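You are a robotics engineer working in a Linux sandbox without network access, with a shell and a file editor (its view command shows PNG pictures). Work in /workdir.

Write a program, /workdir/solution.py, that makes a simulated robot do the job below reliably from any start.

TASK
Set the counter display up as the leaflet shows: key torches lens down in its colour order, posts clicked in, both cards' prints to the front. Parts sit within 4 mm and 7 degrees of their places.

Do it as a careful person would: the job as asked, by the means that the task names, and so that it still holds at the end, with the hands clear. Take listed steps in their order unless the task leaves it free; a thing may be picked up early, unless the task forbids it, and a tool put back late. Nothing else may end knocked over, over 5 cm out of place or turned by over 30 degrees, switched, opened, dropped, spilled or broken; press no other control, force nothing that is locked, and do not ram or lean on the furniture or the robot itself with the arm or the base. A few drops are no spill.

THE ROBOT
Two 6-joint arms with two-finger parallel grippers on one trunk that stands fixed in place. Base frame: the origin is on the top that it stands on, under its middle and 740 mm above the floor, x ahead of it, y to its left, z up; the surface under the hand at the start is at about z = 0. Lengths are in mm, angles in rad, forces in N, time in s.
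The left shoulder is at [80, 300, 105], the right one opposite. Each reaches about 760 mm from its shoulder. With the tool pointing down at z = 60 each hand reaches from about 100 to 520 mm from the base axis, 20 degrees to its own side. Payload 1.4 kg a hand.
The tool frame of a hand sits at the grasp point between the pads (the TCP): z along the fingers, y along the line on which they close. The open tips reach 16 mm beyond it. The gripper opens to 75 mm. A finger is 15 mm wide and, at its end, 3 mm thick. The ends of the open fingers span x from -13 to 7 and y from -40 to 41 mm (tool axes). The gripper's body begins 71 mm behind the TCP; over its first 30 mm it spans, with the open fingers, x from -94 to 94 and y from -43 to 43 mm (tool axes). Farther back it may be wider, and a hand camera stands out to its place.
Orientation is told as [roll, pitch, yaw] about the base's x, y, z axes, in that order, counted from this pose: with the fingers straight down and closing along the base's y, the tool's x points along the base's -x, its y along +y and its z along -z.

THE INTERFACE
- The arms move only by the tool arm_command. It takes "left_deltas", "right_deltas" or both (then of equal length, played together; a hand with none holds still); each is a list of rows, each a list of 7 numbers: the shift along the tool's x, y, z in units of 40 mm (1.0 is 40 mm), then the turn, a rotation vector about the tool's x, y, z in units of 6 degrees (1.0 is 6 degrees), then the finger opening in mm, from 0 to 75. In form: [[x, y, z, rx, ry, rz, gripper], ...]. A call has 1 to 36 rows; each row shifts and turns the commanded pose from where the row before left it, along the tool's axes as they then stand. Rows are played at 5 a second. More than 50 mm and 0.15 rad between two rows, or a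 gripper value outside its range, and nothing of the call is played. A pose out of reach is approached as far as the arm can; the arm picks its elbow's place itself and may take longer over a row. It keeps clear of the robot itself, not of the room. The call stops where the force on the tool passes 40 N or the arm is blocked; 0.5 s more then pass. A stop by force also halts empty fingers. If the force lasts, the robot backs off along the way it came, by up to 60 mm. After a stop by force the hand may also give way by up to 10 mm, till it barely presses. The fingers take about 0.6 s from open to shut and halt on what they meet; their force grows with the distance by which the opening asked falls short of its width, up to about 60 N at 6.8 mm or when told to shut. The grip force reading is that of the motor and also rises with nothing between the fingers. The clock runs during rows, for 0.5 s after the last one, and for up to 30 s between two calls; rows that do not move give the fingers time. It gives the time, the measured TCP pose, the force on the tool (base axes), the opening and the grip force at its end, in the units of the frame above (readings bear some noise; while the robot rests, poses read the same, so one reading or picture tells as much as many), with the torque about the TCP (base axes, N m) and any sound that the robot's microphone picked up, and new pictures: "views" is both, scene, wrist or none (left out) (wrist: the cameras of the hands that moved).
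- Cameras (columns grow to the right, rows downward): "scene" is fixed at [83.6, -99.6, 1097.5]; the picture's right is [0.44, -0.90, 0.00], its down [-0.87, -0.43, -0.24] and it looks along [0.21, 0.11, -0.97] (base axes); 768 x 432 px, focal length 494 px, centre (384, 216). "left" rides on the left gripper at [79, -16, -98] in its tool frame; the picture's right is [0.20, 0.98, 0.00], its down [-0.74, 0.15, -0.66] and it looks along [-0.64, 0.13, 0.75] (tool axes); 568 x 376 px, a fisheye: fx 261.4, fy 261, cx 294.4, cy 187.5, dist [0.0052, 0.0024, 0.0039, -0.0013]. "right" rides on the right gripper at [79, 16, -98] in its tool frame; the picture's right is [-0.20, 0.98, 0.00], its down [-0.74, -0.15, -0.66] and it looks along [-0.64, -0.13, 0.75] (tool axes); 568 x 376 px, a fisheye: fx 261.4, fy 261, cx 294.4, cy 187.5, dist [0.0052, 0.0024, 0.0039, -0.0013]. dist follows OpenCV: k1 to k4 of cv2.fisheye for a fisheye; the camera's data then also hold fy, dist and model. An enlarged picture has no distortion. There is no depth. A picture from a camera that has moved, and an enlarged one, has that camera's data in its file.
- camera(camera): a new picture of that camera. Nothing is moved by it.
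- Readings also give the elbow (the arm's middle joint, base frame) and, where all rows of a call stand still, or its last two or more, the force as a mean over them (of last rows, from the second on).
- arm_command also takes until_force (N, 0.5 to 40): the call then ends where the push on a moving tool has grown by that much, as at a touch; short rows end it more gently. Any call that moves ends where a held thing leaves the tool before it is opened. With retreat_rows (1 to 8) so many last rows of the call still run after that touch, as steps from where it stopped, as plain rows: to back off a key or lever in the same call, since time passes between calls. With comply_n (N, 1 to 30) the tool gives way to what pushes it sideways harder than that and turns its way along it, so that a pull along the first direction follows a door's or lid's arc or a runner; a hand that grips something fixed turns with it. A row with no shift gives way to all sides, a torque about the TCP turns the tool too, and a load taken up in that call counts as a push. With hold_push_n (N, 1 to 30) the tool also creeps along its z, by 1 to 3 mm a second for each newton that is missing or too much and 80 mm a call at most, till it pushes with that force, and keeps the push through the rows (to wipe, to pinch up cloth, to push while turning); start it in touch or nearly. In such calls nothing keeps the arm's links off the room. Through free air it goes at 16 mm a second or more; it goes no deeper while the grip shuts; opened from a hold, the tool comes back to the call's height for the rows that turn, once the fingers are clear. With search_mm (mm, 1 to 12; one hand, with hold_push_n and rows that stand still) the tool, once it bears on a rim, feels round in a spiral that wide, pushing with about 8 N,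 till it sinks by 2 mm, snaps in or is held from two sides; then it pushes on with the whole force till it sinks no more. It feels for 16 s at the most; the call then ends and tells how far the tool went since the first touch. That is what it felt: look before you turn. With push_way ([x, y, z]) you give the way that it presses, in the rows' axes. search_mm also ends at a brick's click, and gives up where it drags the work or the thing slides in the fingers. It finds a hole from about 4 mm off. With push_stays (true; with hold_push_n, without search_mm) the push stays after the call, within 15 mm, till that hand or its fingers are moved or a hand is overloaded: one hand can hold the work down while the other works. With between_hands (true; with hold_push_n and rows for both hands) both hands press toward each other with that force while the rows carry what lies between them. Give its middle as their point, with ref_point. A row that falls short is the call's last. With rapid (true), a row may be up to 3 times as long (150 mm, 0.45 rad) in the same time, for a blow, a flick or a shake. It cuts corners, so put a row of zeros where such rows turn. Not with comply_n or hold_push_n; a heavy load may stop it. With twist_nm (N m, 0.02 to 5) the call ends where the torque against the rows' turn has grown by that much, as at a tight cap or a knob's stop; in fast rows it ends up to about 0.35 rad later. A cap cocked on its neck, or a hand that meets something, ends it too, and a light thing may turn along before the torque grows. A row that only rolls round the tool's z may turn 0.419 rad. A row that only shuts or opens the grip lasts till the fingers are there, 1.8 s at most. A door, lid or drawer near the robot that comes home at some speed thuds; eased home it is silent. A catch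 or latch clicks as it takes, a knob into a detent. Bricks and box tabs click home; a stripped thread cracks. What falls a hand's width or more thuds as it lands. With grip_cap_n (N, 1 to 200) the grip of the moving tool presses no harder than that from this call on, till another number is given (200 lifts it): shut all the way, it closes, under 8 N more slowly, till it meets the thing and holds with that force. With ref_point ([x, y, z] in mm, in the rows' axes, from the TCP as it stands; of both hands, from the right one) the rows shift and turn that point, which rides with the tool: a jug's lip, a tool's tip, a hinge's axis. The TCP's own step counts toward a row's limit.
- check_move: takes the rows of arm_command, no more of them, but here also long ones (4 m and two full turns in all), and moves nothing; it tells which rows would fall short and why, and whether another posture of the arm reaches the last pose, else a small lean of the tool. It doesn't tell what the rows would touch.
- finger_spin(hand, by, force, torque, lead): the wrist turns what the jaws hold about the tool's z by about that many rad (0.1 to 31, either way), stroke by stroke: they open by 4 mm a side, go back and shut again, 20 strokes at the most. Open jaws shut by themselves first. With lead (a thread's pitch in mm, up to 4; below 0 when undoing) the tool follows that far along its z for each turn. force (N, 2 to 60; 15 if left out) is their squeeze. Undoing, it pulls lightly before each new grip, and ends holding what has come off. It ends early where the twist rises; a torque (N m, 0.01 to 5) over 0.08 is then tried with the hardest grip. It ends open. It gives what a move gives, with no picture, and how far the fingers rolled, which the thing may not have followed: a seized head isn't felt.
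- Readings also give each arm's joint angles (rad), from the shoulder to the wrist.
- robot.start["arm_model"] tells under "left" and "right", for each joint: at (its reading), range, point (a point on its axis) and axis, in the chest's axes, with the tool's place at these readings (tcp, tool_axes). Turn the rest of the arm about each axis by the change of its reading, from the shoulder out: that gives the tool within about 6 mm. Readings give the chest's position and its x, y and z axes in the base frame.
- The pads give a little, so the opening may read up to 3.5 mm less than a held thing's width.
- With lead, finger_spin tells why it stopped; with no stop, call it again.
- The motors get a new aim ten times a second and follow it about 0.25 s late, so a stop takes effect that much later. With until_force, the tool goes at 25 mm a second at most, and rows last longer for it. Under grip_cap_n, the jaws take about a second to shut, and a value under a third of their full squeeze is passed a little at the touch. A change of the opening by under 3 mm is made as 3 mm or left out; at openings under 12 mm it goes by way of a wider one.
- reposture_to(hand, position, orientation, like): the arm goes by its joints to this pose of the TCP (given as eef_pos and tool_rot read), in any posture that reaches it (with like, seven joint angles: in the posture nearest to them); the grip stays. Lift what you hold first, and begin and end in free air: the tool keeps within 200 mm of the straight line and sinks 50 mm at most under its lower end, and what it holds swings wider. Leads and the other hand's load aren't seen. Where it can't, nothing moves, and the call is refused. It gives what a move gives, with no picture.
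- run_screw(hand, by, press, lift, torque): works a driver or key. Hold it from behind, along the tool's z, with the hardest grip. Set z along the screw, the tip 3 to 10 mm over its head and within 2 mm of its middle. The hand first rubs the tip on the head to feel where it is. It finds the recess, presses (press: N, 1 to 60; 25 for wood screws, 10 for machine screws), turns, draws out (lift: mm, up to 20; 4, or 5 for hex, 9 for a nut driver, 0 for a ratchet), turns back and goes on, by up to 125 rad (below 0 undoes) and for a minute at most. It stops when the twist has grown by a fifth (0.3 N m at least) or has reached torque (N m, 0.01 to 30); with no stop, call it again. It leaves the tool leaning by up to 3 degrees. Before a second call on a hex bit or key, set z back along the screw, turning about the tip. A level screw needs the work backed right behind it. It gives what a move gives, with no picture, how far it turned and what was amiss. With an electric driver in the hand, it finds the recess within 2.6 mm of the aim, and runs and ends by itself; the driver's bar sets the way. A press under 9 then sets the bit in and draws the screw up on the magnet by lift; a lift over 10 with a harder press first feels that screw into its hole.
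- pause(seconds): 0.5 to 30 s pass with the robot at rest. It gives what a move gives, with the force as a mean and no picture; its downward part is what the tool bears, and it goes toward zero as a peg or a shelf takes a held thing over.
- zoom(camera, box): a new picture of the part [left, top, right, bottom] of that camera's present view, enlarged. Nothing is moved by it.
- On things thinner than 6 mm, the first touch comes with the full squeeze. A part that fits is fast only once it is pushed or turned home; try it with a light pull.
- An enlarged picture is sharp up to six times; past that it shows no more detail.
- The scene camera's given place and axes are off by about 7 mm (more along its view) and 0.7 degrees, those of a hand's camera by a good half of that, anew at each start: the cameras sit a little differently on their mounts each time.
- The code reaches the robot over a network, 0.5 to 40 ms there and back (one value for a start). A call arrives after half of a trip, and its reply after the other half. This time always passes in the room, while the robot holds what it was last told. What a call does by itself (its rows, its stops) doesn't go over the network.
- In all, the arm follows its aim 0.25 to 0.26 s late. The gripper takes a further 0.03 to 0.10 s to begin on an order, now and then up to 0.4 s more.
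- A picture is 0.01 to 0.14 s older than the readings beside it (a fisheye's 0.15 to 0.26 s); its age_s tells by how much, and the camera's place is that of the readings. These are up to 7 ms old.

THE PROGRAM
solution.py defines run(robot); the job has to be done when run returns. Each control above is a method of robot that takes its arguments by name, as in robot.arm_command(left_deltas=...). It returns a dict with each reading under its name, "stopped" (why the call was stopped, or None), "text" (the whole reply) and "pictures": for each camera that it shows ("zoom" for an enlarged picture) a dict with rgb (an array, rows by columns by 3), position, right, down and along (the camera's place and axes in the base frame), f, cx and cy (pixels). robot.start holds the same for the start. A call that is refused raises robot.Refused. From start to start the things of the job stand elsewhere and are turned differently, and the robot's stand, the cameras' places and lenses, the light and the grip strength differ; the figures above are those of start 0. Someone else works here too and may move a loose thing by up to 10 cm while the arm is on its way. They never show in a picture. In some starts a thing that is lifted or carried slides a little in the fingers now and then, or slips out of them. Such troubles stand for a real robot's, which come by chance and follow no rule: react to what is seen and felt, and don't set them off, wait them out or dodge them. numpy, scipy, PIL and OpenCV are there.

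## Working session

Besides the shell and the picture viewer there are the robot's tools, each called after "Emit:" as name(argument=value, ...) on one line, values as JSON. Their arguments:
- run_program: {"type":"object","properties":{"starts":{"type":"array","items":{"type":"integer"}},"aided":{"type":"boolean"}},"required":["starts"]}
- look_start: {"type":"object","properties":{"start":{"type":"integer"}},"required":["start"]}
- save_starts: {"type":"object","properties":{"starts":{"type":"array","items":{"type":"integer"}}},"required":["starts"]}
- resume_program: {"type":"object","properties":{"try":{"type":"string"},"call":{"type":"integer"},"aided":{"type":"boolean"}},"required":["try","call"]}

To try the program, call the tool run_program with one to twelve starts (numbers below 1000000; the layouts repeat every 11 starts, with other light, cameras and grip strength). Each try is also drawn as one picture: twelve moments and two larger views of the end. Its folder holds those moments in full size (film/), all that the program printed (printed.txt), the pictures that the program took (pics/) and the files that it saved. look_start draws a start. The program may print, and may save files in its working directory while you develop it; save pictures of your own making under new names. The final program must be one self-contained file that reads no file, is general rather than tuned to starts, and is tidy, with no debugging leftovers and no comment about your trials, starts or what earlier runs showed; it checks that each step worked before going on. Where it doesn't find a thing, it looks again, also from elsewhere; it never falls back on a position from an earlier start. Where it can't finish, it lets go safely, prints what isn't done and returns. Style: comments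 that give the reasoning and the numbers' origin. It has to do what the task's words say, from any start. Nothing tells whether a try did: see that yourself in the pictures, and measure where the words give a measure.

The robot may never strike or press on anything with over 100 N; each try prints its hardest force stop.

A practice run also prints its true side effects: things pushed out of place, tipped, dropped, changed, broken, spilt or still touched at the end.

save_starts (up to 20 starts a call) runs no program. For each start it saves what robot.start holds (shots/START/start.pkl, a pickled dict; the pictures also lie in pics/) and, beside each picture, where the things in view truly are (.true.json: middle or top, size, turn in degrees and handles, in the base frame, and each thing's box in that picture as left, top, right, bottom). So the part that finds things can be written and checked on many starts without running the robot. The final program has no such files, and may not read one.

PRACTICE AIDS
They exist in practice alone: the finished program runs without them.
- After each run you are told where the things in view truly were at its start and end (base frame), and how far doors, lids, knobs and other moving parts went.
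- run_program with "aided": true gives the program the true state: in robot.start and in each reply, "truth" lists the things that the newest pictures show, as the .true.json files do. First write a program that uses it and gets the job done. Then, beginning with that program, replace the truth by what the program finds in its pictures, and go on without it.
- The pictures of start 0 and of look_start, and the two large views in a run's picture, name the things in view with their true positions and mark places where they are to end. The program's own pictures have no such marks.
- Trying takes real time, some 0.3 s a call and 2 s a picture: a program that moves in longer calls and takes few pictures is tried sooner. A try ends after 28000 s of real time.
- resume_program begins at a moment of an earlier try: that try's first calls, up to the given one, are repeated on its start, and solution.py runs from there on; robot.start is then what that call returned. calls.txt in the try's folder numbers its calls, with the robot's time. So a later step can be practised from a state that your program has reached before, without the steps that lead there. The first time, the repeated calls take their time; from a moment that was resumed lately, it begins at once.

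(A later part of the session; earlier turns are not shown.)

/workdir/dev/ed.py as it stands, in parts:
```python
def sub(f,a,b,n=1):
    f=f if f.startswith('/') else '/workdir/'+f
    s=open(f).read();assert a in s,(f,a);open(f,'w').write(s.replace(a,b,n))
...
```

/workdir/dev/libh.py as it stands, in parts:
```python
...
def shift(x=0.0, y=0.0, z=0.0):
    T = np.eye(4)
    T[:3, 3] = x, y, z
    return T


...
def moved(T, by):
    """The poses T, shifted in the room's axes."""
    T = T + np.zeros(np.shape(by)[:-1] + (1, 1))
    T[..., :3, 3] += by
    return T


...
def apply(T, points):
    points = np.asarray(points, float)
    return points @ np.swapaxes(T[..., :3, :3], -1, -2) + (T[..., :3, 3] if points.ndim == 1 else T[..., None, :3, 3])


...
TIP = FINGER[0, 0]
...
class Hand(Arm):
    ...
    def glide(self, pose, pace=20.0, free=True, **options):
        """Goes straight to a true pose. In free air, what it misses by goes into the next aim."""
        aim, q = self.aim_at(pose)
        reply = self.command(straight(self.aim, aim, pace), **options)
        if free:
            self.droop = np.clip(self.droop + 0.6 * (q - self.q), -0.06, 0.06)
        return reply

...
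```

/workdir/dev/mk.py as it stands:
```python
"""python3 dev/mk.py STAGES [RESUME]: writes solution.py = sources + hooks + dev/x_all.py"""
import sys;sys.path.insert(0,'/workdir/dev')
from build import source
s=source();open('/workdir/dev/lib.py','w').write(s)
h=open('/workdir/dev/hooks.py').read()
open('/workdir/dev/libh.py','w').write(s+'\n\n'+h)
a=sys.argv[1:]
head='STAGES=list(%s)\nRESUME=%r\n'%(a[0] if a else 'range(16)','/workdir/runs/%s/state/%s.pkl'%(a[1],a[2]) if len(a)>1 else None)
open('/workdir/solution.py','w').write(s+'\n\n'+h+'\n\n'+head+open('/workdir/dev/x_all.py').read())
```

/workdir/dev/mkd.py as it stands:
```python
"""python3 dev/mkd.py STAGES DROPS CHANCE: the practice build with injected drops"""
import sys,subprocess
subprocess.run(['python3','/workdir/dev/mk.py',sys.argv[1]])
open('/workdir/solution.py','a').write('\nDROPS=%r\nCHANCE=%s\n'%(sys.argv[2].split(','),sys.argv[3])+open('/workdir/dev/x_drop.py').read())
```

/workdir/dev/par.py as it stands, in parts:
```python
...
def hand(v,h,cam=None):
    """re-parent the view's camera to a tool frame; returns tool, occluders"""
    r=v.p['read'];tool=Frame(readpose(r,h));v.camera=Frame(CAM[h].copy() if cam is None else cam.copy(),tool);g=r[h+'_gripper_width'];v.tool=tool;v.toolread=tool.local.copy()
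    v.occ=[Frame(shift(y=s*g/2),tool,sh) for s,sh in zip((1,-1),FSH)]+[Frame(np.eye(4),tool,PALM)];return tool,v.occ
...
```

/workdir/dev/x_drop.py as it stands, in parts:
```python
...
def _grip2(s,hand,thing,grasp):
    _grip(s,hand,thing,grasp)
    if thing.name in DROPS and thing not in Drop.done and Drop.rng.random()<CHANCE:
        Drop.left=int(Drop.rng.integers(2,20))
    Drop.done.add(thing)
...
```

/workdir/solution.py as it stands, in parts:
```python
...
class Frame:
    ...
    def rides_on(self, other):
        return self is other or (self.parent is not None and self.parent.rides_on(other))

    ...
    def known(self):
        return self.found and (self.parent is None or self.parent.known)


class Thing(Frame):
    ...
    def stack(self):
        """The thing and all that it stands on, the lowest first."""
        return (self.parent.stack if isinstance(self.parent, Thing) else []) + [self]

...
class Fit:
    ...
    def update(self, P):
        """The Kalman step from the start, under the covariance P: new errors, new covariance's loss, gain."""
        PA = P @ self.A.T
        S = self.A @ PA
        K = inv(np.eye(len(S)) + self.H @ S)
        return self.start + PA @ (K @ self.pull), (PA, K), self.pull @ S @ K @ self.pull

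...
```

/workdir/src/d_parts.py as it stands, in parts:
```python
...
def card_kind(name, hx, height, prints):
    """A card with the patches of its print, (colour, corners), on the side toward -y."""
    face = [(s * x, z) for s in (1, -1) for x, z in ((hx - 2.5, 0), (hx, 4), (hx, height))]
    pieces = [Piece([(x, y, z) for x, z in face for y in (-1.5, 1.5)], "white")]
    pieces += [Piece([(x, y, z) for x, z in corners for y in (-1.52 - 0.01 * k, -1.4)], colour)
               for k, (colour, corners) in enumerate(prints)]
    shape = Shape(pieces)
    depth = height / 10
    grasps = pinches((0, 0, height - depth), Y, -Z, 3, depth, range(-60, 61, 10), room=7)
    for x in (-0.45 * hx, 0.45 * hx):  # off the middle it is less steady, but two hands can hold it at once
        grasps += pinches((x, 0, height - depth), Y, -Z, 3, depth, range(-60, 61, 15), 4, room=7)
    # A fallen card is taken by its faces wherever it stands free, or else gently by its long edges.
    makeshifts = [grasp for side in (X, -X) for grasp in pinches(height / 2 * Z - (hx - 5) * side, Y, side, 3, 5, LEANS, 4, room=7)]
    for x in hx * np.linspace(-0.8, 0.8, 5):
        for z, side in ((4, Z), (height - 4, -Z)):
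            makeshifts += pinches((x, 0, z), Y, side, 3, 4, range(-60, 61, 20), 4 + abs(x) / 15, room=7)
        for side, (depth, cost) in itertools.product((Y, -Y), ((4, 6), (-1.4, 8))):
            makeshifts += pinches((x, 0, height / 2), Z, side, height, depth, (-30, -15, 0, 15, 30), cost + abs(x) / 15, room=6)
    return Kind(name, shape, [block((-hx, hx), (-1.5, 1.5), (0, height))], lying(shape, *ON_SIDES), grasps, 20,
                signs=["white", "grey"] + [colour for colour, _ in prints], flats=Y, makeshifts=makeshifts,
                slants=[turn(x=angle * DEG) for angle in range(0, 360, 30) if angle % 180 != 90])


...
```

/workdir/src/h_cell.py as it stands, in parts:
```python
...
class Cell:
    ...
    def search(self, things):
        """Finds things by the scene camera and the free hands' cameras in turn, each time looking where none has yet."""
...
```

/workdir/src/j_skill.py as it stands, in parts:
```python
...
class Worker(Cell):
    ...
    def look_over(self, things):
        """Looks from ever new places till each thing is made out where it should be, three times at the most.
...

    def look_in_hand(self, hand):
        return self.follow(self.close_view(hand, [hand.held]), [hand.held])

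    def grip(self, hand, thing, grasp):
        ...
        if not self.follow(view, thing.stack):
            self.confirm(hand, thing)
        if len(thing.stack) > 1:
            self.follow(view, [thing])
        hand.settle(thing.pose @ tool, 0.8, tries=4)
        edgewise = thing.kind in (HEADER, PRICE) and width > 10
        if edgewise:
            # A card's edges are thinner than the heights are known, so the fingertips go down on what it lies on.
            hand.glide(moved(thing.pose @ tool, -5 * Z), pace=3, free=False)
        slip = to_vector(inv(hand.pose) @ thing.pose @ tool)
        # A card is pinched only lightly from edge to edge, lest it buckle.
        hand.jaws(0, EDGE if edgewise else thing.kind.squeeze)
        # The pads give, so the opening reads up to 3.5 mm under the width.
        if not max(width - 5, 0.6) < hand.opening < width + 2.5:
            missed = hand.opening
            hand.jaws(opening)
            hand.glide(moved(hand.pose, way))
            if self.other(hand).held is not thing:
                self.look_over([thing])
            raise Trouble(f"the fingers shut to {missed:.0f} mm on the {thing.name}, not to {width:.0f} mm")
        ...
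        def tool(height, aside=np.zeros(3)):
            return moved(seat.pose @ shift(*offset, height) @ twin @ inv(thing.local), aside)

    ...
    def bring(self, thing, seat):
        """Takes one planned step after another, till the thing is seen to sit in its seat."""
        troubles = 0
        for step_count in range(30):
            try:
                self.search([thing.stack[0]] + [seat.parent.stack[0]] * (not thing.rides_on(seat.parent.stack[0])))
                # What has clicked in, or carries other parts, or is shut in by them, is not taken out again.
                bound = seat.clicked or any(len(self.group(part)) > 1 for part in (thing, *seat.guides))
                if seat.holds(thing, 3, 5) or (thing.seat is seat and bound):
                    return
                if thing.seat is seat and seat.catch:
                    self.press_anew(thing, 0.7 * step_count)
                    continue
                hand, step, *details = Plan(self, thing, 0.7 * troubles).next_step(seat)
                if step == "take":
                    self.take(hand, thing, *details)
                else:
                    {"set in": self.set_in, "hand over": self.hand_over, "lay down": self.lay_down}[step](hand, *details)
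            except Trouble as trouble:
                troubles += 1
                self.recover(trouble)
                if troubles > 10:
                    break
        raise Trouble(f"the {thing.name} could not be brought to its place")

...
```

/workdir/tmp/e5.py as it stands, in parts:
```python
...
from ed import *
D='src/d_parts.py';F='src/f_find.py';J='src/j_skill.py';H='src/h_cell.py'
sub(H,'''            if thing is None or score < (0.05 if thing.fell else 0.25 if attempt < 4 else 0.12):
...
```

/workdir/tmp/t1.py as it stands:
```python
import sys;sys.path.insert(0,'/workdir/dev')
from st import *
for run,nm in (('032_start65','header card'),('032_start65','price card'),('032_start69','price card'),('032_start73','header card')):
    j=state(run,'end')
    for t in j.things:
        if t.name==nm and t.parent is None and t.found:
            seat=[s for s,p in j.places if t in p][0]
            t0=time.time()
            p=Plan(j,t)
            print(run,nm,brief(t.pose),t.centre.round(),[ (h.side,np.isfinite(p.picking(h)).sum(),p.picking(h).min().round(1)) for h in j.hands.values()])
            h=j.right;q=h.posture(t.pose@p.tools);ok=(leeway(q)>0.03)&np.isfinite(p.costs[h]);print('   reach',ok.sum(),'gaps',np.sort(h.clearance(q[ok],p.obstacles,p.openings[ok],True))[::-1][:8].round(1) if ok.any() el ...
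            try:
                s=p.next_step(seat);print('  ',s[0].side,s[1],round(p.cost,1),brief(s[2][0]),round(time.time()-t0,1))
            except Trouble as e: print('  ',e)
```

```bash
cd /workdir; cat > tmp/e6.py <<'EOF'
import sys;sys.path.insert(0,'dev')
from ed import *
D='src/d_parts.py';F='src/f_find.py';J='src/j_skill.py';H='src/h_cell.py'
sub(D,'''        for side, (depth, cost) in itertools.product((Y, -Y), ((4, 6), (-1.4, 8))):
''','''        # The second of these ends over the card; from there the fingers go down as far as they can.
        for side, (depth, cost) in itertools.product((Y, -Y), ((4, 6), (-5, 10))):
''')
sub(J,'''            hand.glide(moved(thing.pose @ tool, -5 * Z), pace=3, free=False)
''','''            hand.glide(thing.pose @ shift(y=5 * np.sign(tool[1, 2]) - apply(tool, TIP * Z)[1]) @ tool, pace=3, free=False)
''')
EOF
python3 tmp/e6.py; python3 dev/mk.py; python3 tmp/t1.py
```

```text
032_start65 header card (541 -406 1 | -90 0 -54) [ 565. -388.    2.] [('left', np.int64(0), np.float64(inf)), ('right', np.int64(1), np.float64(13.7))]
   reach 26 gaps [  3.5   1.6  -1.7  -4.   -5.3  -5.3 -16.  -16.7]
   right take 45.0 (31 -19 30 | 90 0 150) 2.0
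032_start65 price card (460 -569 2 | 77 -0 106) [ 476. -564.    6.] [('left', np.int64(0), np.float64(inf)), ('right', np.int64(4), np.float64(18.1))]
   reach 29 gaps [ 0.3  0.3  0.3 -0.2 -0.9 -0.9 -0.9 -0.9]
   right take 34.8 (-13 20 17 | 90 0 -15) 1.6
032_start69 price card (404 -548 9 | 103 -0 -94) [ 387. -547.    5.] [('left', np.int64(0), np.float64(inf)), ('right', np.int64(25), np.float64(15.9))]
   reach 67 gaps [ 1.1  0.8  0.2 -0.3 -0.4 -0.4 -0.4 -0.4]
   right take 34.1 (-40 19 17 | -90 0 -150) 2.7
032_start73 header card (501 -314 -6 | -64 -1 -48) [ 520. -296.    7.] [('left', np.int64(0), np.float64(inf)), ('right', np.int64(0), np.float64(inf))]
   reach 48 gaps [ -4.2  -4.9  -5.3  -6.6  -7.2  -7.3  -9.9 -10.5]
   no grasp brings the header card to its place
```

```bash
cd /workdir; cat > tmp/e7.py <<'EOF'
import sys;sys.path.insert(0,'dev')
from ed import *
D='src/d_parts.py';F='src/f_find.py';J='src/j_skill.py';H='src/h_cell.py'
sub(J,'''    def look_in_hand(self''','''    def find(self, things):
        """Seeks those that are not known. What has fallen may lie in so many ways that it has to show in a second
        view too; if it does not, it is sought on round where it fell."""
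        fallen = {thing: self.lost[thing] for thing in things if thing.fell and not thing.known}
        self.search(things)
        try:
            self.look_over(list(fallen))
        finally:
            self.lost.update(fallen)

    def look_in_hand(self''')
sub(J,"self.search([thing.stack[0]] + [seat.parent.stack[0]] * (not thing.rides_on(seat.parent.stack[0])))","self.find(list(dict.fromkeys(part.stack[0] for part in (thing, seat.parent))))")
sub(J,"EDGE if edgewise","25 if edgewise")
EOF
python3 tmp/e7.py; python3 - <<'EOF'
import sys;sys.path.insert(0,'/workdir/dev')
from ed import *
sub('dev/x_drop.py',"Drop.rng.integers(2,20)","Drop.rng.integers(2,17)")
EOF
python3 dev/mkd.py "(0,1,10,11,12,15)" "header card,price card" 1; echo "LIMIT=2300" >> solution.py; python3 -c "import runpy;runpy.run_path('solution.py')"
```

```text
(no output)
```

Emit:
run_program(starts=[75,76,77,78,79,80,81,82,83,84,85], aided=true)

```text
start 75: the program ran to its end; ended at 587 s after 409 calls; force stops 0; side effects: none; picture: runs/033_start75/film.png
truly, at the start (base frame, mm): display base middle [385.0, 217.0, 15.0], turned -85.0 degrees; low step middle [140.0, 146.0, 12.0], turned -152.0 degrees; key torch middle [380.0, 482.0, 11.0], turned 66.0 degrees; key torch middle [240.0, 392.0, 11.0], turned 104.0 degrees; key torch middle [409.0, 624.0, 11.0], turned 107.0 degrees; key torch middle [277.0, 543.0, 11.0], turned 80.0 degrees; tall step middle [239.0, -143.0, 24.0], turned -40.0 degrees; key torch middle [238.0, 472.0, 11.0], turned 96.0 degrees; key torch middle [380.0, 548.0, 11.0], turned 79.0 degrees; key torch middle [309.0, 652.0, 11.0], turned 91.0 degrees; key torch middle [363.0, 409.0, 11.0], turned 86.0 degrees; post cap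 middle [209.0, 313.0, 8.0], turned 92.0 degrees; post cap middle [220.0, 607.0, 8.0], turned 128.0 degrees; header card middle [521.0, -47.0, 36.0], turned -70.0 degrees; price card middle [472.0, -65.0, 23.0], turned -70.0 degrees; display post middle [437.0, 29.0, 84.0], turned -70.0 degrees
truly, at the end (base frame, mm): display base middle [236.0, -60.0, 15.0], turned -95.0 degrees; low step middle [207.0, -57.0, 22.0], turned 85.0 degrees; key torch middle [380.0, 482.0, 11.0], turned 66.0 degrees; key torch middle [240.0, 392.0, 11.0], turned 104.0 degrees; key torch middle [409.0, 624.0, 11.0], turned 107.0 degrees; key torch middle [277.0, 543.0, 11.0], turned 80.0 degrees; tall step middle [257.0, -62.0, 34.0], turned 85.0 degrees; key torch middle [238.0, 472.0, 11.0], turned 96.0 degrees; key torch middle [380.0, 548.0, 11.0], turned 79.0 degrees; key torch middle [309.0, 652.0, 11.0], turned 91.0 degrees; key torch middle [363.0, 409.0, 11.0], turned 86.0 degrees; post cap middle [209.0, 313.0, 8.0], turned 92.0 degrees; post cap middle [220.0, 607.0, 8.0], turned 128.0 degrees; header card middle [295.0, -64.0, 125.0], turned -95.0 degrees; price card middle [173.0, -55.0, 27.0], turned -95.0 degrees; display post middle [303.0, 35.0, 88.0], turned -95.0 degrees
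Not in place: green torch, purple torch, red torch, yellow torch, red torch, yellow torch, green torch, purple torch, cap, cap
real 1005 s; misses 0.5/0 0.4/0 0.1/0 0.0/0 0.4/0 0.9/0

start 76: the program ran to its end; ended at 1480 s after 931 calls; force stops 0; side effects: none; picture: runs/033_start76/film.png
truly, at the start (base frame, mm): display base middle [340.0, -273.0, 15.0], turned 27.0 degrees; low step middle [80.0, -477.0, 12.0], turned 159.0 degrees; key torch middle [389.0, -13.0, 11.0], turned 79.0 degrees; key torch middle [265.0, -100.0, 11.0], turned 69.0 degrees; key torch middle [413.0, 156.0, 11.0], turned 100.0 degrees; key torch middle [287.0, 39.0, 11.0], turned 77.0 degrees; tall step middle [355.0, -537.0, 24.0], turned -116.0 degrees; key torch middle [269.0, -25.0, 11.0], turned 73.0 degrees; key torch middle [447.0, 64.0, 11.0], turned 77.0 degrees; key torch middle [280.0, 107.0, 11.0], turned 77.0 degrees; key torch middle [401.0, -106.0, 11.0], turned 89.0 degrees; post cap middle [151.0, 85.0, 8.0], turned 50.0 degrees; post cap middle [153.0, -76.0, 8.0], turned 133.0 degrees; header card middle [610.0, -525.0, 36.0], turned -109.0 degrees; price card middle [561.0, -508.0, 23.0], turned -109.0 degrees; display post middle [593.0, -414.0, 84.0], turned -109.0 degrees
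truly, at the end (base frame, mm): display base middle [361.0, -275.0, 15.0], turned -22.0 degrees; low step middle [350.0, -302.0, 22.0], turned -22.0 degrees; key torch middle [389.0, -13.0, 11.0], turned 79.0 degrees; key torch middle [265.0, -100.0, 11.0], turned 69.0 degrees; key torch middle [413.0, 156.0, 11.0], turned 100.0 degrees; key torch middle [287.0, 39.0, 11.0], turned 77.0 degrees; tall step middle [369.0, -255.0, 34.0], turned 158.0 degrees; key torch middle [269.0, -25.0, 11.0], turned 73.0 degrees; key torch middle [447.0, 64.0, 11.0], turned 77.0 degrees; key torch middle [280.0, 107.0, 11.0], turned 77.0 degrees; key torch middle [401.0, -106.0, 11.0], turned 89.0 degrees; post cap middle [151.0, 85.0, 8.0], turned 50.0 degrees; post cap middle [153.0, -76.0, 8.0], turned 133.0 degrees; header card middle [384.0, -220.0, 125.0], turned -22.0 degrees; price card middle [338.0, -333.0, 27.0], turned -22.0 degrees; display post middle [291.0, -182.0, 88.0], turned -22.0 degrees
Not in place: green torch, purple torch, red torch, yellow torch, red torch, yellow torch, green torch, purple torch, cap, cap
real 2183 s; misses 0.3/0 0.3/0 0.1/0 0.1/0 0.6/0 0.6/0

start 77: the program ran to its end; ended at 732 s after 400 calls; force stops 0; side effects: none; picture: runs/033_start77/film.png
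truly, at the start (base frame, mm): display base middle [355.0, -84.0, 15.0], turned 93.0 degrees; low step middle [602.0, -240.0, 12.0], turned 94.0 degrees; key torch middle [373.0, 182.0, 11.0], turned 66.0 degrees; key torch middle [186.0, 28.0, 11.0], turned 61.0 degrees; key torch middle [480.0, 201.0, 11.0], turned 98.0 degrees; key torch middle [259.0, 244.0, 11.0], turned 87.0 degrees; tall step middle [206.0, -347.0, 24.0], turned -81.0 degrees; key torch middle [262.0, 103.0, 11.0], turned 89.0 degrees; key torch middle [394.0, 289.0, 11.0], turned 69.0 degrees; key torch middle [233.0, 332.0, 11.0], turned 88.0 degrees; key torch middle [408.0, 95.0, 11.0], turned 95.0 degrees; post cap middle [479.0, -34.0, 8.0], turned -23.0 degrees; post cap middle [181.0, 134.0, 8.0], turned -72.0 degrees; header card middle [466.0, -356.0, 36.0], turned -82.0 degrees; price card middle [415.0, -363.0, 23.0], turned -82.0 degrees; display post middle [401.0, -264.0, 84.0], turned -82.0 degrees
truly, at the end (base frame, mm): display base middle [290.0, -90.0, 15.0], turned 18.0 degrees; low step middle [298.0, -117.0, 22.0], turned -162.0 degrees; key torch middle [373.0, 182.0, 11.0], turned 66.0 degrees; key torch middle [186.0, 28.0, 11.0], turned 61.0 degrees; key torch middle [480.0, 201.0, 11.0], turned 98.0 degrees; key torch middle [259.0, 244.0, 11.0], turned 87.0 degrees; tall step middle [283.0, -69.0, 34.0], turned 18.0 degrees; key torch middle [262.0, 103.0, 11.0], turned 89.0 degrees; key torch middle [394.0, 289.0, 11.0], turned 69.0 degrees; key torch middle [233.0, 332.0, 11.0], turned 88.0 degrees; key torch middle [408.0, 95.0, 11.0], turned 95.0 degrees; post cap middle [479.0, -34.0, 8.0], turned -23.0 degrees; post cap middle [181.0, 134.0, 8.0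], turned -72.0 degrees; header card middle [456.0, -168.0, 11.0], turned -39.0 degrees; price card middle [419.0, -324.0, 15.0], turned -77.0 degrees; display post middle [176.0, -64.0, 88.0], turned 17.0 degrees
GAVE UP the header card could not be brought to its place
GAVE UP the price card could not be brought to its place
Not in place: green torch, purple torch, red torch, yellow torch, red torch, yellow torch, green torch, purple torch, header card, cap, cap, price card
real 1303 s; misses 0.4/0 0.3/0 0.1/0 0.0/0

start 78: the program ran to its end; ended at 590 s after 378 calls; force stops 0; side effects: none; picture: runs/033_start78/film.png
truly, at the start (base frame, mm): display base middle [362.0, -108.0, 15.0], turned 4.0 degrees; low step middle [107.0, -107.0, 12.0], turned -86.0 degrees; key torch middle [478.0, 150.0, 11.0], turned 90.0 degrees; key torch middle [186.0, 78.0, 11.0], turned 93.0 degrees; key torch middle [406.0, 331.0, 11.0], turned 71.0 degrees; tall step middle [220.0, -460.0, 24.0], turned -103.0 degrees; key torch middle [290.0, 183.0, 11.0], turned 69.0 degrees; key torch middle [414.0, 254.0, 11.0], turned 75.0 degrees; key torch middle [299.0, 342.0, 11.0], turned 35.0 degrees; key torch middle [485.0, 37.0, 11.0], turned 107.0 degrees; post cap middle [480.0, 284.0, 8.0], turned 47.0 degrees; post cap middle [311.0, 57.0, 8.0], turned -121.0 degrees; header card middle [586.0, -257.0, 36.0], turned -92.0 degrees; price card middle [534.0, -256.0, 23.0], turned -92.0 degrees; display post middle [537.0, -156.0, 84.0], turned -92.0 degrees; display post middle [531.0, -356.0, 84.0], turned -92.0 degrees
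truly, at the end (base frame, mm): display base middle [328.0, -127.0, 15.0], turned -1.0 degrees; low step middle [328.0, -156.0, 22.0], turned -1.0 degrees; key torch middle [478.0, 150.0, 11.0], turned 90.0 degrees; key torch middle [406.0, 331.0, 11.0], turned 71.0 degrees; key torch middle [195.0, 231.0, 11.0], turned 60.0 degrees; tall step middle [329.0, -106.0, 34.0], turned -1.0 degrees; key torch middle [290.0, 183.0, 11.0], turned 69.0 degrees; key torch middle [414.0, 254.0, 11.0], turned 75.0 degrees; key torch middle [299.0, 342.0, 11.0], turned 35.0 degrees; key torch middle [485.0, 37.0, 11.0], turned 107.0 degrees; post cap middle [480.0, 284.0, 8.0], turned 47.0 degrees; post cap middle [311.0, 57.0, 8.0], turned -121.0 degrees; header card middle [329.0, -67.0, 125.0], turned -1.0 degrees; price card middle [353.0, -226.0, 2.0], turned 13.0 degrees; display post middle [228.0, -66.0, 88.0], turned -1.0 degrees; display post middle [428.0, -69.0, 88.0], turned -1.0 degrees
GAVE UP the price card could not be brought to its place
Not in place: green torch, purple torch, red torch, yellow torch, red torch, yellow torch, green torch, purple torch, cap, cap, price card
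real 1011 s; misses 0.4/0 0.7/0 0.1/0 0.1/0 0.4/0

start 79: the program ran to its end; ended at 183 s after 107 calls; force stops 0; side effects: none; picture: runs/033_start79/film.png
truly, at the start (base frame, mm): display base middle [269.0, -273.0, 15.0], turned -12.0 degrees; low step middle [99.0, -493.0, 12.0], turned -46.0 degrees; key torch middle [418.0, -14.0, 11.0], turned 77.0 degrees; key torch middle [280.0, -130.0, 11.0], turned 101.0 degrees; key torch middle [384.0, 110.0, 11.0], turned 71.0 degrees; key torch middle [254.0, 39.0, 11.0], turned 77.0 degrees; tall step middle [432.0, -525.0, 24.0], turned -66.0 degrees; key torch middle [157.0, -66.0, 11.0], turned 98.0 degrees; key torch middle [407.0, 47.0, 11.0], turned 81.0 degrees; key torch middle [206.0, 118.0, 11.0], turned 95.0 degrees; key torch middle [385.0, -117.0, 11.0], turned 108.0 degrees; post cap middle [301.0, 196.0, 8.0], turned 16.0 degrees; post cap middle [452.0, 111.0, 8.0], turned 66.0 degrees; header card middle [581.0, -475.0, 36.0], turned -93.0 degrees; price card middle [529.0, -472.0, 23.0], turned -93.0 degrees; display post middle [534.0, -372.0, 84.0], turned -93.0 degrees
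truly, at the end (base frame, mm): display base middle [269.0, -273.0, 15.0], turned -12.0 degrees; low step middle [99.0, -493.0, 12.0], turned -46.0 degrees; key torch middle [418.0, -14.0, 11.0], turned 77.0 degrees; key torch middle [280.0, -130.0, 11.0], turned 101.0 degrees; key torch middle [384.0, 110.0, 11.0], turned 71.0 degrees; key torch middle [254.0, 39.0, 11.0], turned 77.0 degrees; tall step middle [432.0, -525.0, 24.0], turned -66.0 degrees; key torch middle [157.0, -66.0, 11.0], turned 98.0 degrees; key torch middle [407.0, 47.0, 11.0], turned 81.0 degrees; key torch middle [206.0, 118.0, 11.0], turned 95.0 degrees; key torch middle [385.0, -117.0, 11.0], turned 108.0 degrees; post cap middle [301.0, 196.0, 8.0], turned 16.0 degrees; post cap middle [452.0, 111.0, 8.0], turned 66.0 degrees; header card middle [581.0, -475.0, 36.0], turned -93.0 degrees; price card middle [529.0, -472.0, 23.0], turned -93.0 degrees; display post middle [534.0, -372.0, 84.0], turned -93.0 degrees
Stopped: not found: low step.
Not in place: all parts
real 333 s; misses

start 80: the program ran to its end; ended at 1785 s after 1287 calls; force stops 0; side effects: none; picture: runs/033_start80/film.png
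truly, at the start (base frame, mm): display base middle [278.0, -273.0, 15.0], turned -54.0 degrees; low step middle [569.0, -508.0, 12.0], turned 91.0 degrees; key torch middle [384.0, -24.0, 11.0], turned 74.0 degrees; key torch middle [284.0, -87.0, 11.0], turned 84.0 degrees; key torch middle [469.0, 136.0, 11.0], turned 32.0 degrees; key torch middle [164.0, 26.0, 11.0], turned 69.0 degrees; tall step middle [171.0, -471.0, 24.0], turned -178.0 degrees; key torch middle [283.0, 18.0, 11.0], turned 61.0 degrees; key torch middle [469.0, -29.0, 11.0], turned 89.0 degrees; key torch middle [335.0, 132.0, 11.0], turned 47.0 degrees; key torch middle [406.0, -95.0, 11.0], turned 84.0 degrees; post cap middle [100.0, -105.0, 8.0], turned 120.0 degrees; post cap middle [483.0, -137.0, 8.0], turned -82.0 degrees; header card middle [463.0, -568.0, 36.0], turned -94.0 degrees; price card middle [411.0, -564.0, 23.0], turned -94.0 degrees; display post middle [418.0, -465.0, 84.0], turned -94.0 degrees
truly, at the end (base frame, mm): display base middle [320.0, -280.0, 15.0], turned -12.0 degrees; low step middle [314.0, -307.0, 22.0], turned 168.0 degrees; key torch middle [384.0, -24.0, 11.0], turned 74.0 degrees; key torch middle [284.0, -87.0, 11.0], turned 84.0 degrees; key torch middle [469.0, 136.0, 11.0], turned 32.0 degrees; key torch middle [164.0, 26.0, 11.0], turned 69.0 degrees; tall step middle [325.0, -259.0, 34.0], turned 168.0 degrees; key torch middle [283.0, 18.0, 11.0], turned 61.0 degrees; key torch middle [469.0, -29.0, 11.0], turned 89.0 degrees; key torch middle [335.0, 132.0, 11.0], turned 47.0 degrees; key torch middle [406.0, -95.0, 11.0], turned 84.0 degrees; post cap middle [100.0, -105.0, 8.0], turned 120.0 degrees; post cap middle [483.0,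 -137.0, 8.0], turned -82.0 degrees; header card middle [427.0, -559.0, 26.0], turned -94.0 degrees; price card middle [409.0, -564.0, 23.0], turned -94.0 degrees; display post middle [235.0, -201.0, 88.0], turned -12.0 degrees
GAVE UP the header card could not be brought to its place
exception
real 2301 s; misses 0.9/1 0.6/0 0.4/0 0.2/0

start 81: the program ran to its end; ended at 670 s after 449 calls; force stops 0; side effects: none; picture: runs/033_start81/film.png
truly, at the start (base frame, mm): display base middle [182.0, 107.0, 15.0], turned 83.0 degrees; low step middle [261.0, -107.0, 12.0], turned -20.0 degrees; key torch middle [406.0, 386.0, 11.0], turned 75.0 degrees; key torch middle [382.0, 200.0, 11.0], turned 82.0 degrees; key torch middle [401.0, 516.0, 11.0], turned 63.0 degrees; key torch middle [194.0, 345.0, 11.0], turned 71.0 degrees; tall step middle [398.0, 60.0, 24.0], turned -158.0 degrees; key torch middle [287.0, 396.0, 11.0], turned 92.0 degrees; key torch middle [385.0, 448.0, 11.0], turned 81.0 degrees; key torch middle [206.0, 487.0, 11.0], turned 75.0 degrees; key torch middle [403.0, 316.0, 11.0], turned 59.0 degrees; post cap middle [572.0, 38.0, 8.0], turned 120.0 degrees; post cap middle [233.0, 570.0, 8.0], turned 64.0 degrees; header card middle [489.0, -168.0, 36.0], turned -90.0 degrees; price card middle [437.0, -169.0, 23.0], turned -90.0 degrees; display post middle [437.0, -69.0, 84.0], turned -90.0 degrees
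truly, at the end (base frame, mm): display base middle [242.0, -18.0, 15.0], turned -91.0 degrees; low step middle [214.0, -17.0, 22.0], turned -91.0 degrees; key torch middle [406.0, 386.0, 11.0], turned 75.0 degrees; key torch middle [382.0, 200.0, 11.0], turned 82.0 degrees; key torch middle [401.0, 516.0, 11.0], turned 63.0 degrees; key torch middle [194.0, 345.0, 11.0], turned 71.0 degrees; tall step middle [263.0, -19.0, 34.0], turned 89.0 degrees; key torch middle [287.0, 396.0, 11.0], turned 92.0 degrees; key torch middle [385.0, 448.0, 11.0], turned 81.0 degrees; key torch middle [206.0, 487.0, 11.0], turned 75.0 degrees; key torch middle [403.0, 316.0, 11.0], turned 59.0 degrees; post cap middle [572.0, 38.0, 8.0], turned 120.0 degrees; post cap middle [233.0, 570.0, 8.0], turned 64.0 degrees; header card middle [301.0, -19.0, 125.0], turned -91.0 degrees; price card middle [180.0, -17.0, 27.0], turned -91.0 degrees; display post middle [303.0, 80.0, 88.0], turned -91.0 degrees
Not in place: green torch, purple torch, red torch, yellow torch, red torch, yellow torch, green torch, purple torch, cap, cap
real 1115 s; misses 0.7/0 0.2/0 0.0/0 0.1/0 0.8/1 0.7/0

start 82: the program ran to its end; ended at 610 s after 386 calls; force stops 0; side effects: none; picture: runs/033_start82/film.png
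truly, at the start (base frame, mm): display base middle [261.0, -278.0, 15.0], turned -126.0 degrees; low step middle [145.0, -503.0, 12.0], turned -33.0 degrees; key torch middle [413.0, -17.0, 11.0], turned 75.0 degrees; key torch middle [303.0, -100.0, 11.0], turned 79.0 degrees; key torch middle [411.0, 154.0, 11.0], turned 48.0 degrees; key torch middle [285.0, 48.0, 11.0], turned 81.0 degrees; tall step middle [347.0, -541.0, 24.0], turned -97.0 degrees; key torch middle [291.0, -27.0, 11.0], turned 76.0 degrees; key torch middle [372.0, 81.0, 11.0], turned 79.0 degrees; key torch middle [187.0, 67.0, 11.0], turned 61.0 degrees; key torch middle [399.0, -101.0, 11.0], turned 74.0 degrees; post cap middle [440.0, -253.0, 8.0], turned -86.0 degrees; post cap middle [122.0, -89.0, 8.0], turned 95.0 degrees; header card middle [534.0, -541.0, 36.0], turned -61.0 degrees; price card middle [488.0, -566.0, 23.0], turned -61.0 degrees; display post middle [440.0, -478.0, 84.0], turned -61.0 degrees
truly, at the end (base frame, mm): display base middle [317.0, -293.0, 15.0], turned -160.0 degrees; low step middle [308.0, -266.0, 22.0], turned 20.0 degrees; key torch middle [413.0, -17.0, 11.0], turned 75.0 degrees; key torch middle [303.0, -100.0, 11.0], turned 79.0 degrees; key torch middle [411.0, 154.0, 11.0], turned 48.0 degrees; key torch middle [285.0, 48.0, 11.0], turned 81.0 degrees; tall step middle [324.0, -313.0, 34.0], turned 20.0 degrees; key torch middle [291.0, -27.0, 11.0], turned 76.0 degrees; key torch middle [372.0, 81.0, 11.0], turned 79.0 degrees; key torch middle [187.0, 67.0, 11.0], turned 61.0 degrees; key torch middle [399.0, -101.0, 11.0], turned 74.0 degrees; post cap middle [202.0, -114.0, 8.0], turned -54.0 degrees; post cap middle [122.0,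 -89.0, 8.0], turned 95.0 degrees; header card middle [337.0, -349.0, 125.0], turned -160.0 degrees; price card middle [380.0, -530.0, 13.0], turned -114.0 degrees; display post middle [432.0, -315.0, 88.0], turned 20.0 degrees
GAVE UP the price card could not be brought to its place
Stopped: the rack is not back in its place.
Not in place: green torch, purple torch, red torch, yellow torch, red torch, yellow torch, green torch, purple torch, cap, cap, price card
real 1047 s; misses 0.5/0 0.4/0 0.1/0 0.1/0 0.5/0

start 83: the program ran to its end; ended at 720 s after 440 calls; force stops 0; side effects: none; picture: runs/033_start83/film.png
truly, at the start (base frame, mm): display base middle [358.0, -270.0, 15.0], turned 164.0 degrees; low step middle [138.0, -498.0, 12.0], turned 130.0 degrees; key torch middle [369.0, -13.0, 11.0], turned 83.0 degrees; key torch middle [281.0, -110.0, 11.0], turned 71.0 degrees; key torch middle [408.0, 148.0, 11.0], turned 96.0 degrees; key torch middle [225.0, 41.0, 11.0], turned 81.0 degrees; tall step middle [349.0, -521.0, 24.0], turned 68.0 degrees; key torch middle [264.0, -33.0, 11.0], turned 84.0 degrees; key torch middle [468.0, 13.0, 11.0], turned 98.0 degrees; key torch middle [337.0, 68.0, 11.0], turned 74.0 degrees; key torch middle [385.0, -118.0, 11.0], turned 102.0 degrees; post cap middle [129.0, -225.0, 8.0], turned 156.0 degrees; post cap middle [383.0, 246.0, 8.0], turned 77.0 degrees; header card middle [539.0, -538.0, 36.0], turned -103.0 degrees; price card middle [489.0, -526.0, 23.0], turned -103.0 degrees; display post middle [512.0, -429.0, 84.0], turned -103.0 degrees
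truly, at the end (base frame, mm): display base middle [345.0, -296.0, 15.0], turned -162.0 degrees; low step middle [337.0, -268.0, 22.0], turned -162.0 degrees; key torch middle [369.0, -13.0, 11.0], turned 83.0 degrees; key torch middle [281.0, -110.0, 11.0], turned 71.0 degrees; key torch middle [408.0, 148.0, 11.0], turned 96.0 degrees; key torch middle [225.0, 41.0, 11.0], turned 81.0 degrees; tall step middle [352.0, -316.0, 34.0], turned -163.0 degrees; key torch middle [264.0, -33.0, 11.0], turned 84.0 degrees; key torch middle [468.0, 13.0, 11.0], turned 98.0 degrees; key torch middle [337.0, 68.0, 11.0], turned 74.0 degrees; key torch middle [385.0, -118.0, 11.0], turned 102.0 degrees; post cap middle [129.0, -225.0, 8.0], turned 156.0 degrees; post cap middle [383.0, 246.0, 8.0], turned 77.0 degrees; header card middle [364.0, -351.0, 125.0], turned -163.0 degrees; price card middle [327.0, -235.0, 27.0], turned -162.0 degrees; display post middle [458.0, -322.0, 88.0], turned -162.0 degrees
Not in place: green torch, purple torch, red torch, yellow torch, red torch, yellow torch, green torch, purple torch, cap, cap
real 1203 s; misses 0.4/0 0.5/0 0.1/0 0.1/0 0.7/0 0.5/1

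start 84: the program ran to its end; ended at 136 s after 102 calls; force stops 0; side effects: none; picture: runs/033_start84/film.png
truly, at the start (base frame, mm): display base middle [270.0, -238.0, 15.0], turned -92.0 degrees; low step middle [29.0, -484.0, 12.0], turned -54.0 degrees; key torch middle [421.0, -8.0, 11.0], turned 89.0 degrees; key torch middle [123.0, -103.0, 11.0], turned 96.0 degrees; key torch middle [422.0, 186.0, 11.0], turned 89.0 degrees; key torch middle [127.0, 22.0, 11.0], turned 112.0 degrees; tall step middle [275.0, -489.0, 24.0], turned -68.0 degrees; key torch middle [240.0, 1.0, 11.0], turned 89.0 degrees; key torch middle [328.0, 139.0, 11.0], turned 46.0 degrees; key torch middle [165.0, 196.0, 11.0], turned 96.0 degrees; key torch middle [327.0, -55.0, 11.0], turned 54.0 degrees; post cap middle [437.0, 74.0, 8.0], turned 68.0 degrees; post cap middle [451.0, -163.0, 8.0], turned 35.0 degrees; header card middle [480.0, -438.0, 36.0], turned -116.0 degrees; price card middle [432.0, -414.0, 23.0], turned -116.0 degrees; display post middle [478.0, -326.0, 84.0], turned -116.0 degrees
truly, at the end (base frame, mm): display base middle [270.0, -238.0, 15.0], turned -92.0 degrees; low step middle [29.0, -484.0, 12.0], turned -54.0 degrees; key torch middle [421.0, -8.0, 11.0], turned 89.0 degrees; key torch middle [123.0, -103.0, 11.0], turned 96.0 degrees; key torch middle [422.0, 186.0, 11.0], turned 89.0 degrees; key torch middle [127.0, 22.0, 11.0], turned 112.0 degrees; tall step middle [275.0, -489.0, 24.0], turned -68.0 degrees; key torch middle [240.0, 1.0, 11.0], turned 89.0 degrees; key torch middle [328.0, 139.0, 11.0], turned 46.0 degrees; key torch middle [165.0, 196.0, 11.0], turned 96.0 degrees; key torch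 middle [327.0, -55.0, 11.0], turned 54.0 degrees; post cap middle [437.0, 74.0, 8.0], turned 68.0 degrees; post cap middle [451.0, -163.0, 8.0], turned 35.0 degrees; header card middle [480.0, -438.0, 36.0], turned -116.0 degrees; price card middle [432.0, -414.0, 23.0], turned -116.0 degrees; display post middle [478.0, -326.0, 84.0], turned -116.0 degrees
Stopped: not found: tall step.
Not in place: all parts
real 276 s; misses

start 85: the program ran to its end; ended at 482 s after 339 calls; force stops 0; side effects: none; picture: runs/033_start85/film.png
truly, at the start (base frame, mm): display base middle [288.0, -79.0, 15.0], turned 169.0 degrees; low step middle [171.0, -371.0, 12.0], turned -87.0 degrees; key torch middle [361.0, 180.0, 11.0], turned 81.0 degrees; key torch middle [122.0, 70.0, 11.0], turned 46.0 degrees; key torch middle [324.0, 327.0, 11.0], turned 65.0 degrees; tall step middle [244.0, -401.0, 24.0], turned 88.0 degrees; key torch middle [229.0, 96.0, 11.0], turned 97.0 degrees; key torch middle [443.0, 155.0, 11.0], turned 82.0 degrees; key torch middle [226.0, 346.0, 11.0], turned 59.0 degrees; key torch middle [318.0, 58.0, 11.0], turned 95.0 degrees; post cap middle [384.0, 255.0, 8.0], turned 169.0 degrees; post cap middle [426.0, 62.0, 8.0], turned 149.0 degrees; header card middle [421.0, -399.0, 36.0], turned -114.0 degrees; price card middle [373.0, -378.0, 23.0], turned -114.0 degrees; display post middle [414.0, -287.0, 84.0], turned -114.0 degrees; display post middle [333.0, -470.0, 84.0], turned -114.0 degrees
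truly, at the end (base frame, mm): display base middle [352.0, -144.0, 15.0], turned -135.0 degrees; low step middle [331.0, -124.0, 22.0], turned 45.0 degrees; key torch middle [361.0, 180.0, 11.0], turned 81.0 degrees; key torch middle [122.0, 70.0, 11.0], turned 46.0 degrees; key torch middle [324.0, 327.0, 11.0], turned 65.0 degrees; key torch middle [163.0, 242.0, 11.0], turned 75.0 degrees; tall step middle [367.0, -159.0, 34.0], turned -134.0 degrees; key torch middle [229.0, 96.0, 11.0], turned 97.0 degrees; key torch middle [443.0, 155.0, 11.0], turned 82.0 degrees; key torch middle [226.0, 346.0, 11.0], turned 59.0 degrees; key torch middle [318.0, 58.0, 11.0], turned 96.0 degrees; post cap middle [384.0, 255.0, 8.0], turned 169.0 degrees; post cap middle [426.0, 62.0, 8.0], turned 149.0 degrees; header card middle [406.0, -210.0, 14.0], turned -125.0 degrees; price card middle [308.0, -100.0, 27.0], turned -135.0 degrees; display post middle [465.0, -114.0, 88.0], turned -134.0 degrees
GAVE UP the header card could not be brought to its place
Not in place: green torch, purple torch, red torch, yellow torch, red torch, yellow torch, green torch, purple torch, header card, cap, cap
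real 831 s; misses 0.5/0 0.4/0 0.0/0 0.0/0 0.4/0
```

```bash
cd /workdir; for s in 79 84; do echo == $s; grep "rec .* step\|SAY\|lose" runs/033_start$s/log.txt | cut -c1-150 | head -24; done
```

```text
== 79
[18 c26 89s]   rec scene tall step [ 453. -521.   23.] True match 0.93 colour 0.94 (450 -517 0 | -0 0 115)
[19 c27 93s]   rec scene low step [ 554. -440.   12.] False  
[33 c44 149s]   rec left low step [ 104. -503.   12.] False  
[35 c47 158s]   rec left low step [272. 651.  12.] False  
[36 c48 163s]   rec left low step [ 67. 393.  12.] False  
[44 c59 195s]   rec right low step [276. 634.  12.] False  
[66 c90 297s]   rec left low step [ 102. -505.   12.] False  
== 84
[12 c18 55s]   rec scene low step [ 269. -488.   12.] True match 0.77 colour 0.63 (274 -494 0 | 0 0 112)
[25 c34 109s]   rec left tall step [210. 695.  24.] False  
[32 c42 130s]   rec right tall step [491. 785.  24.] False  
```

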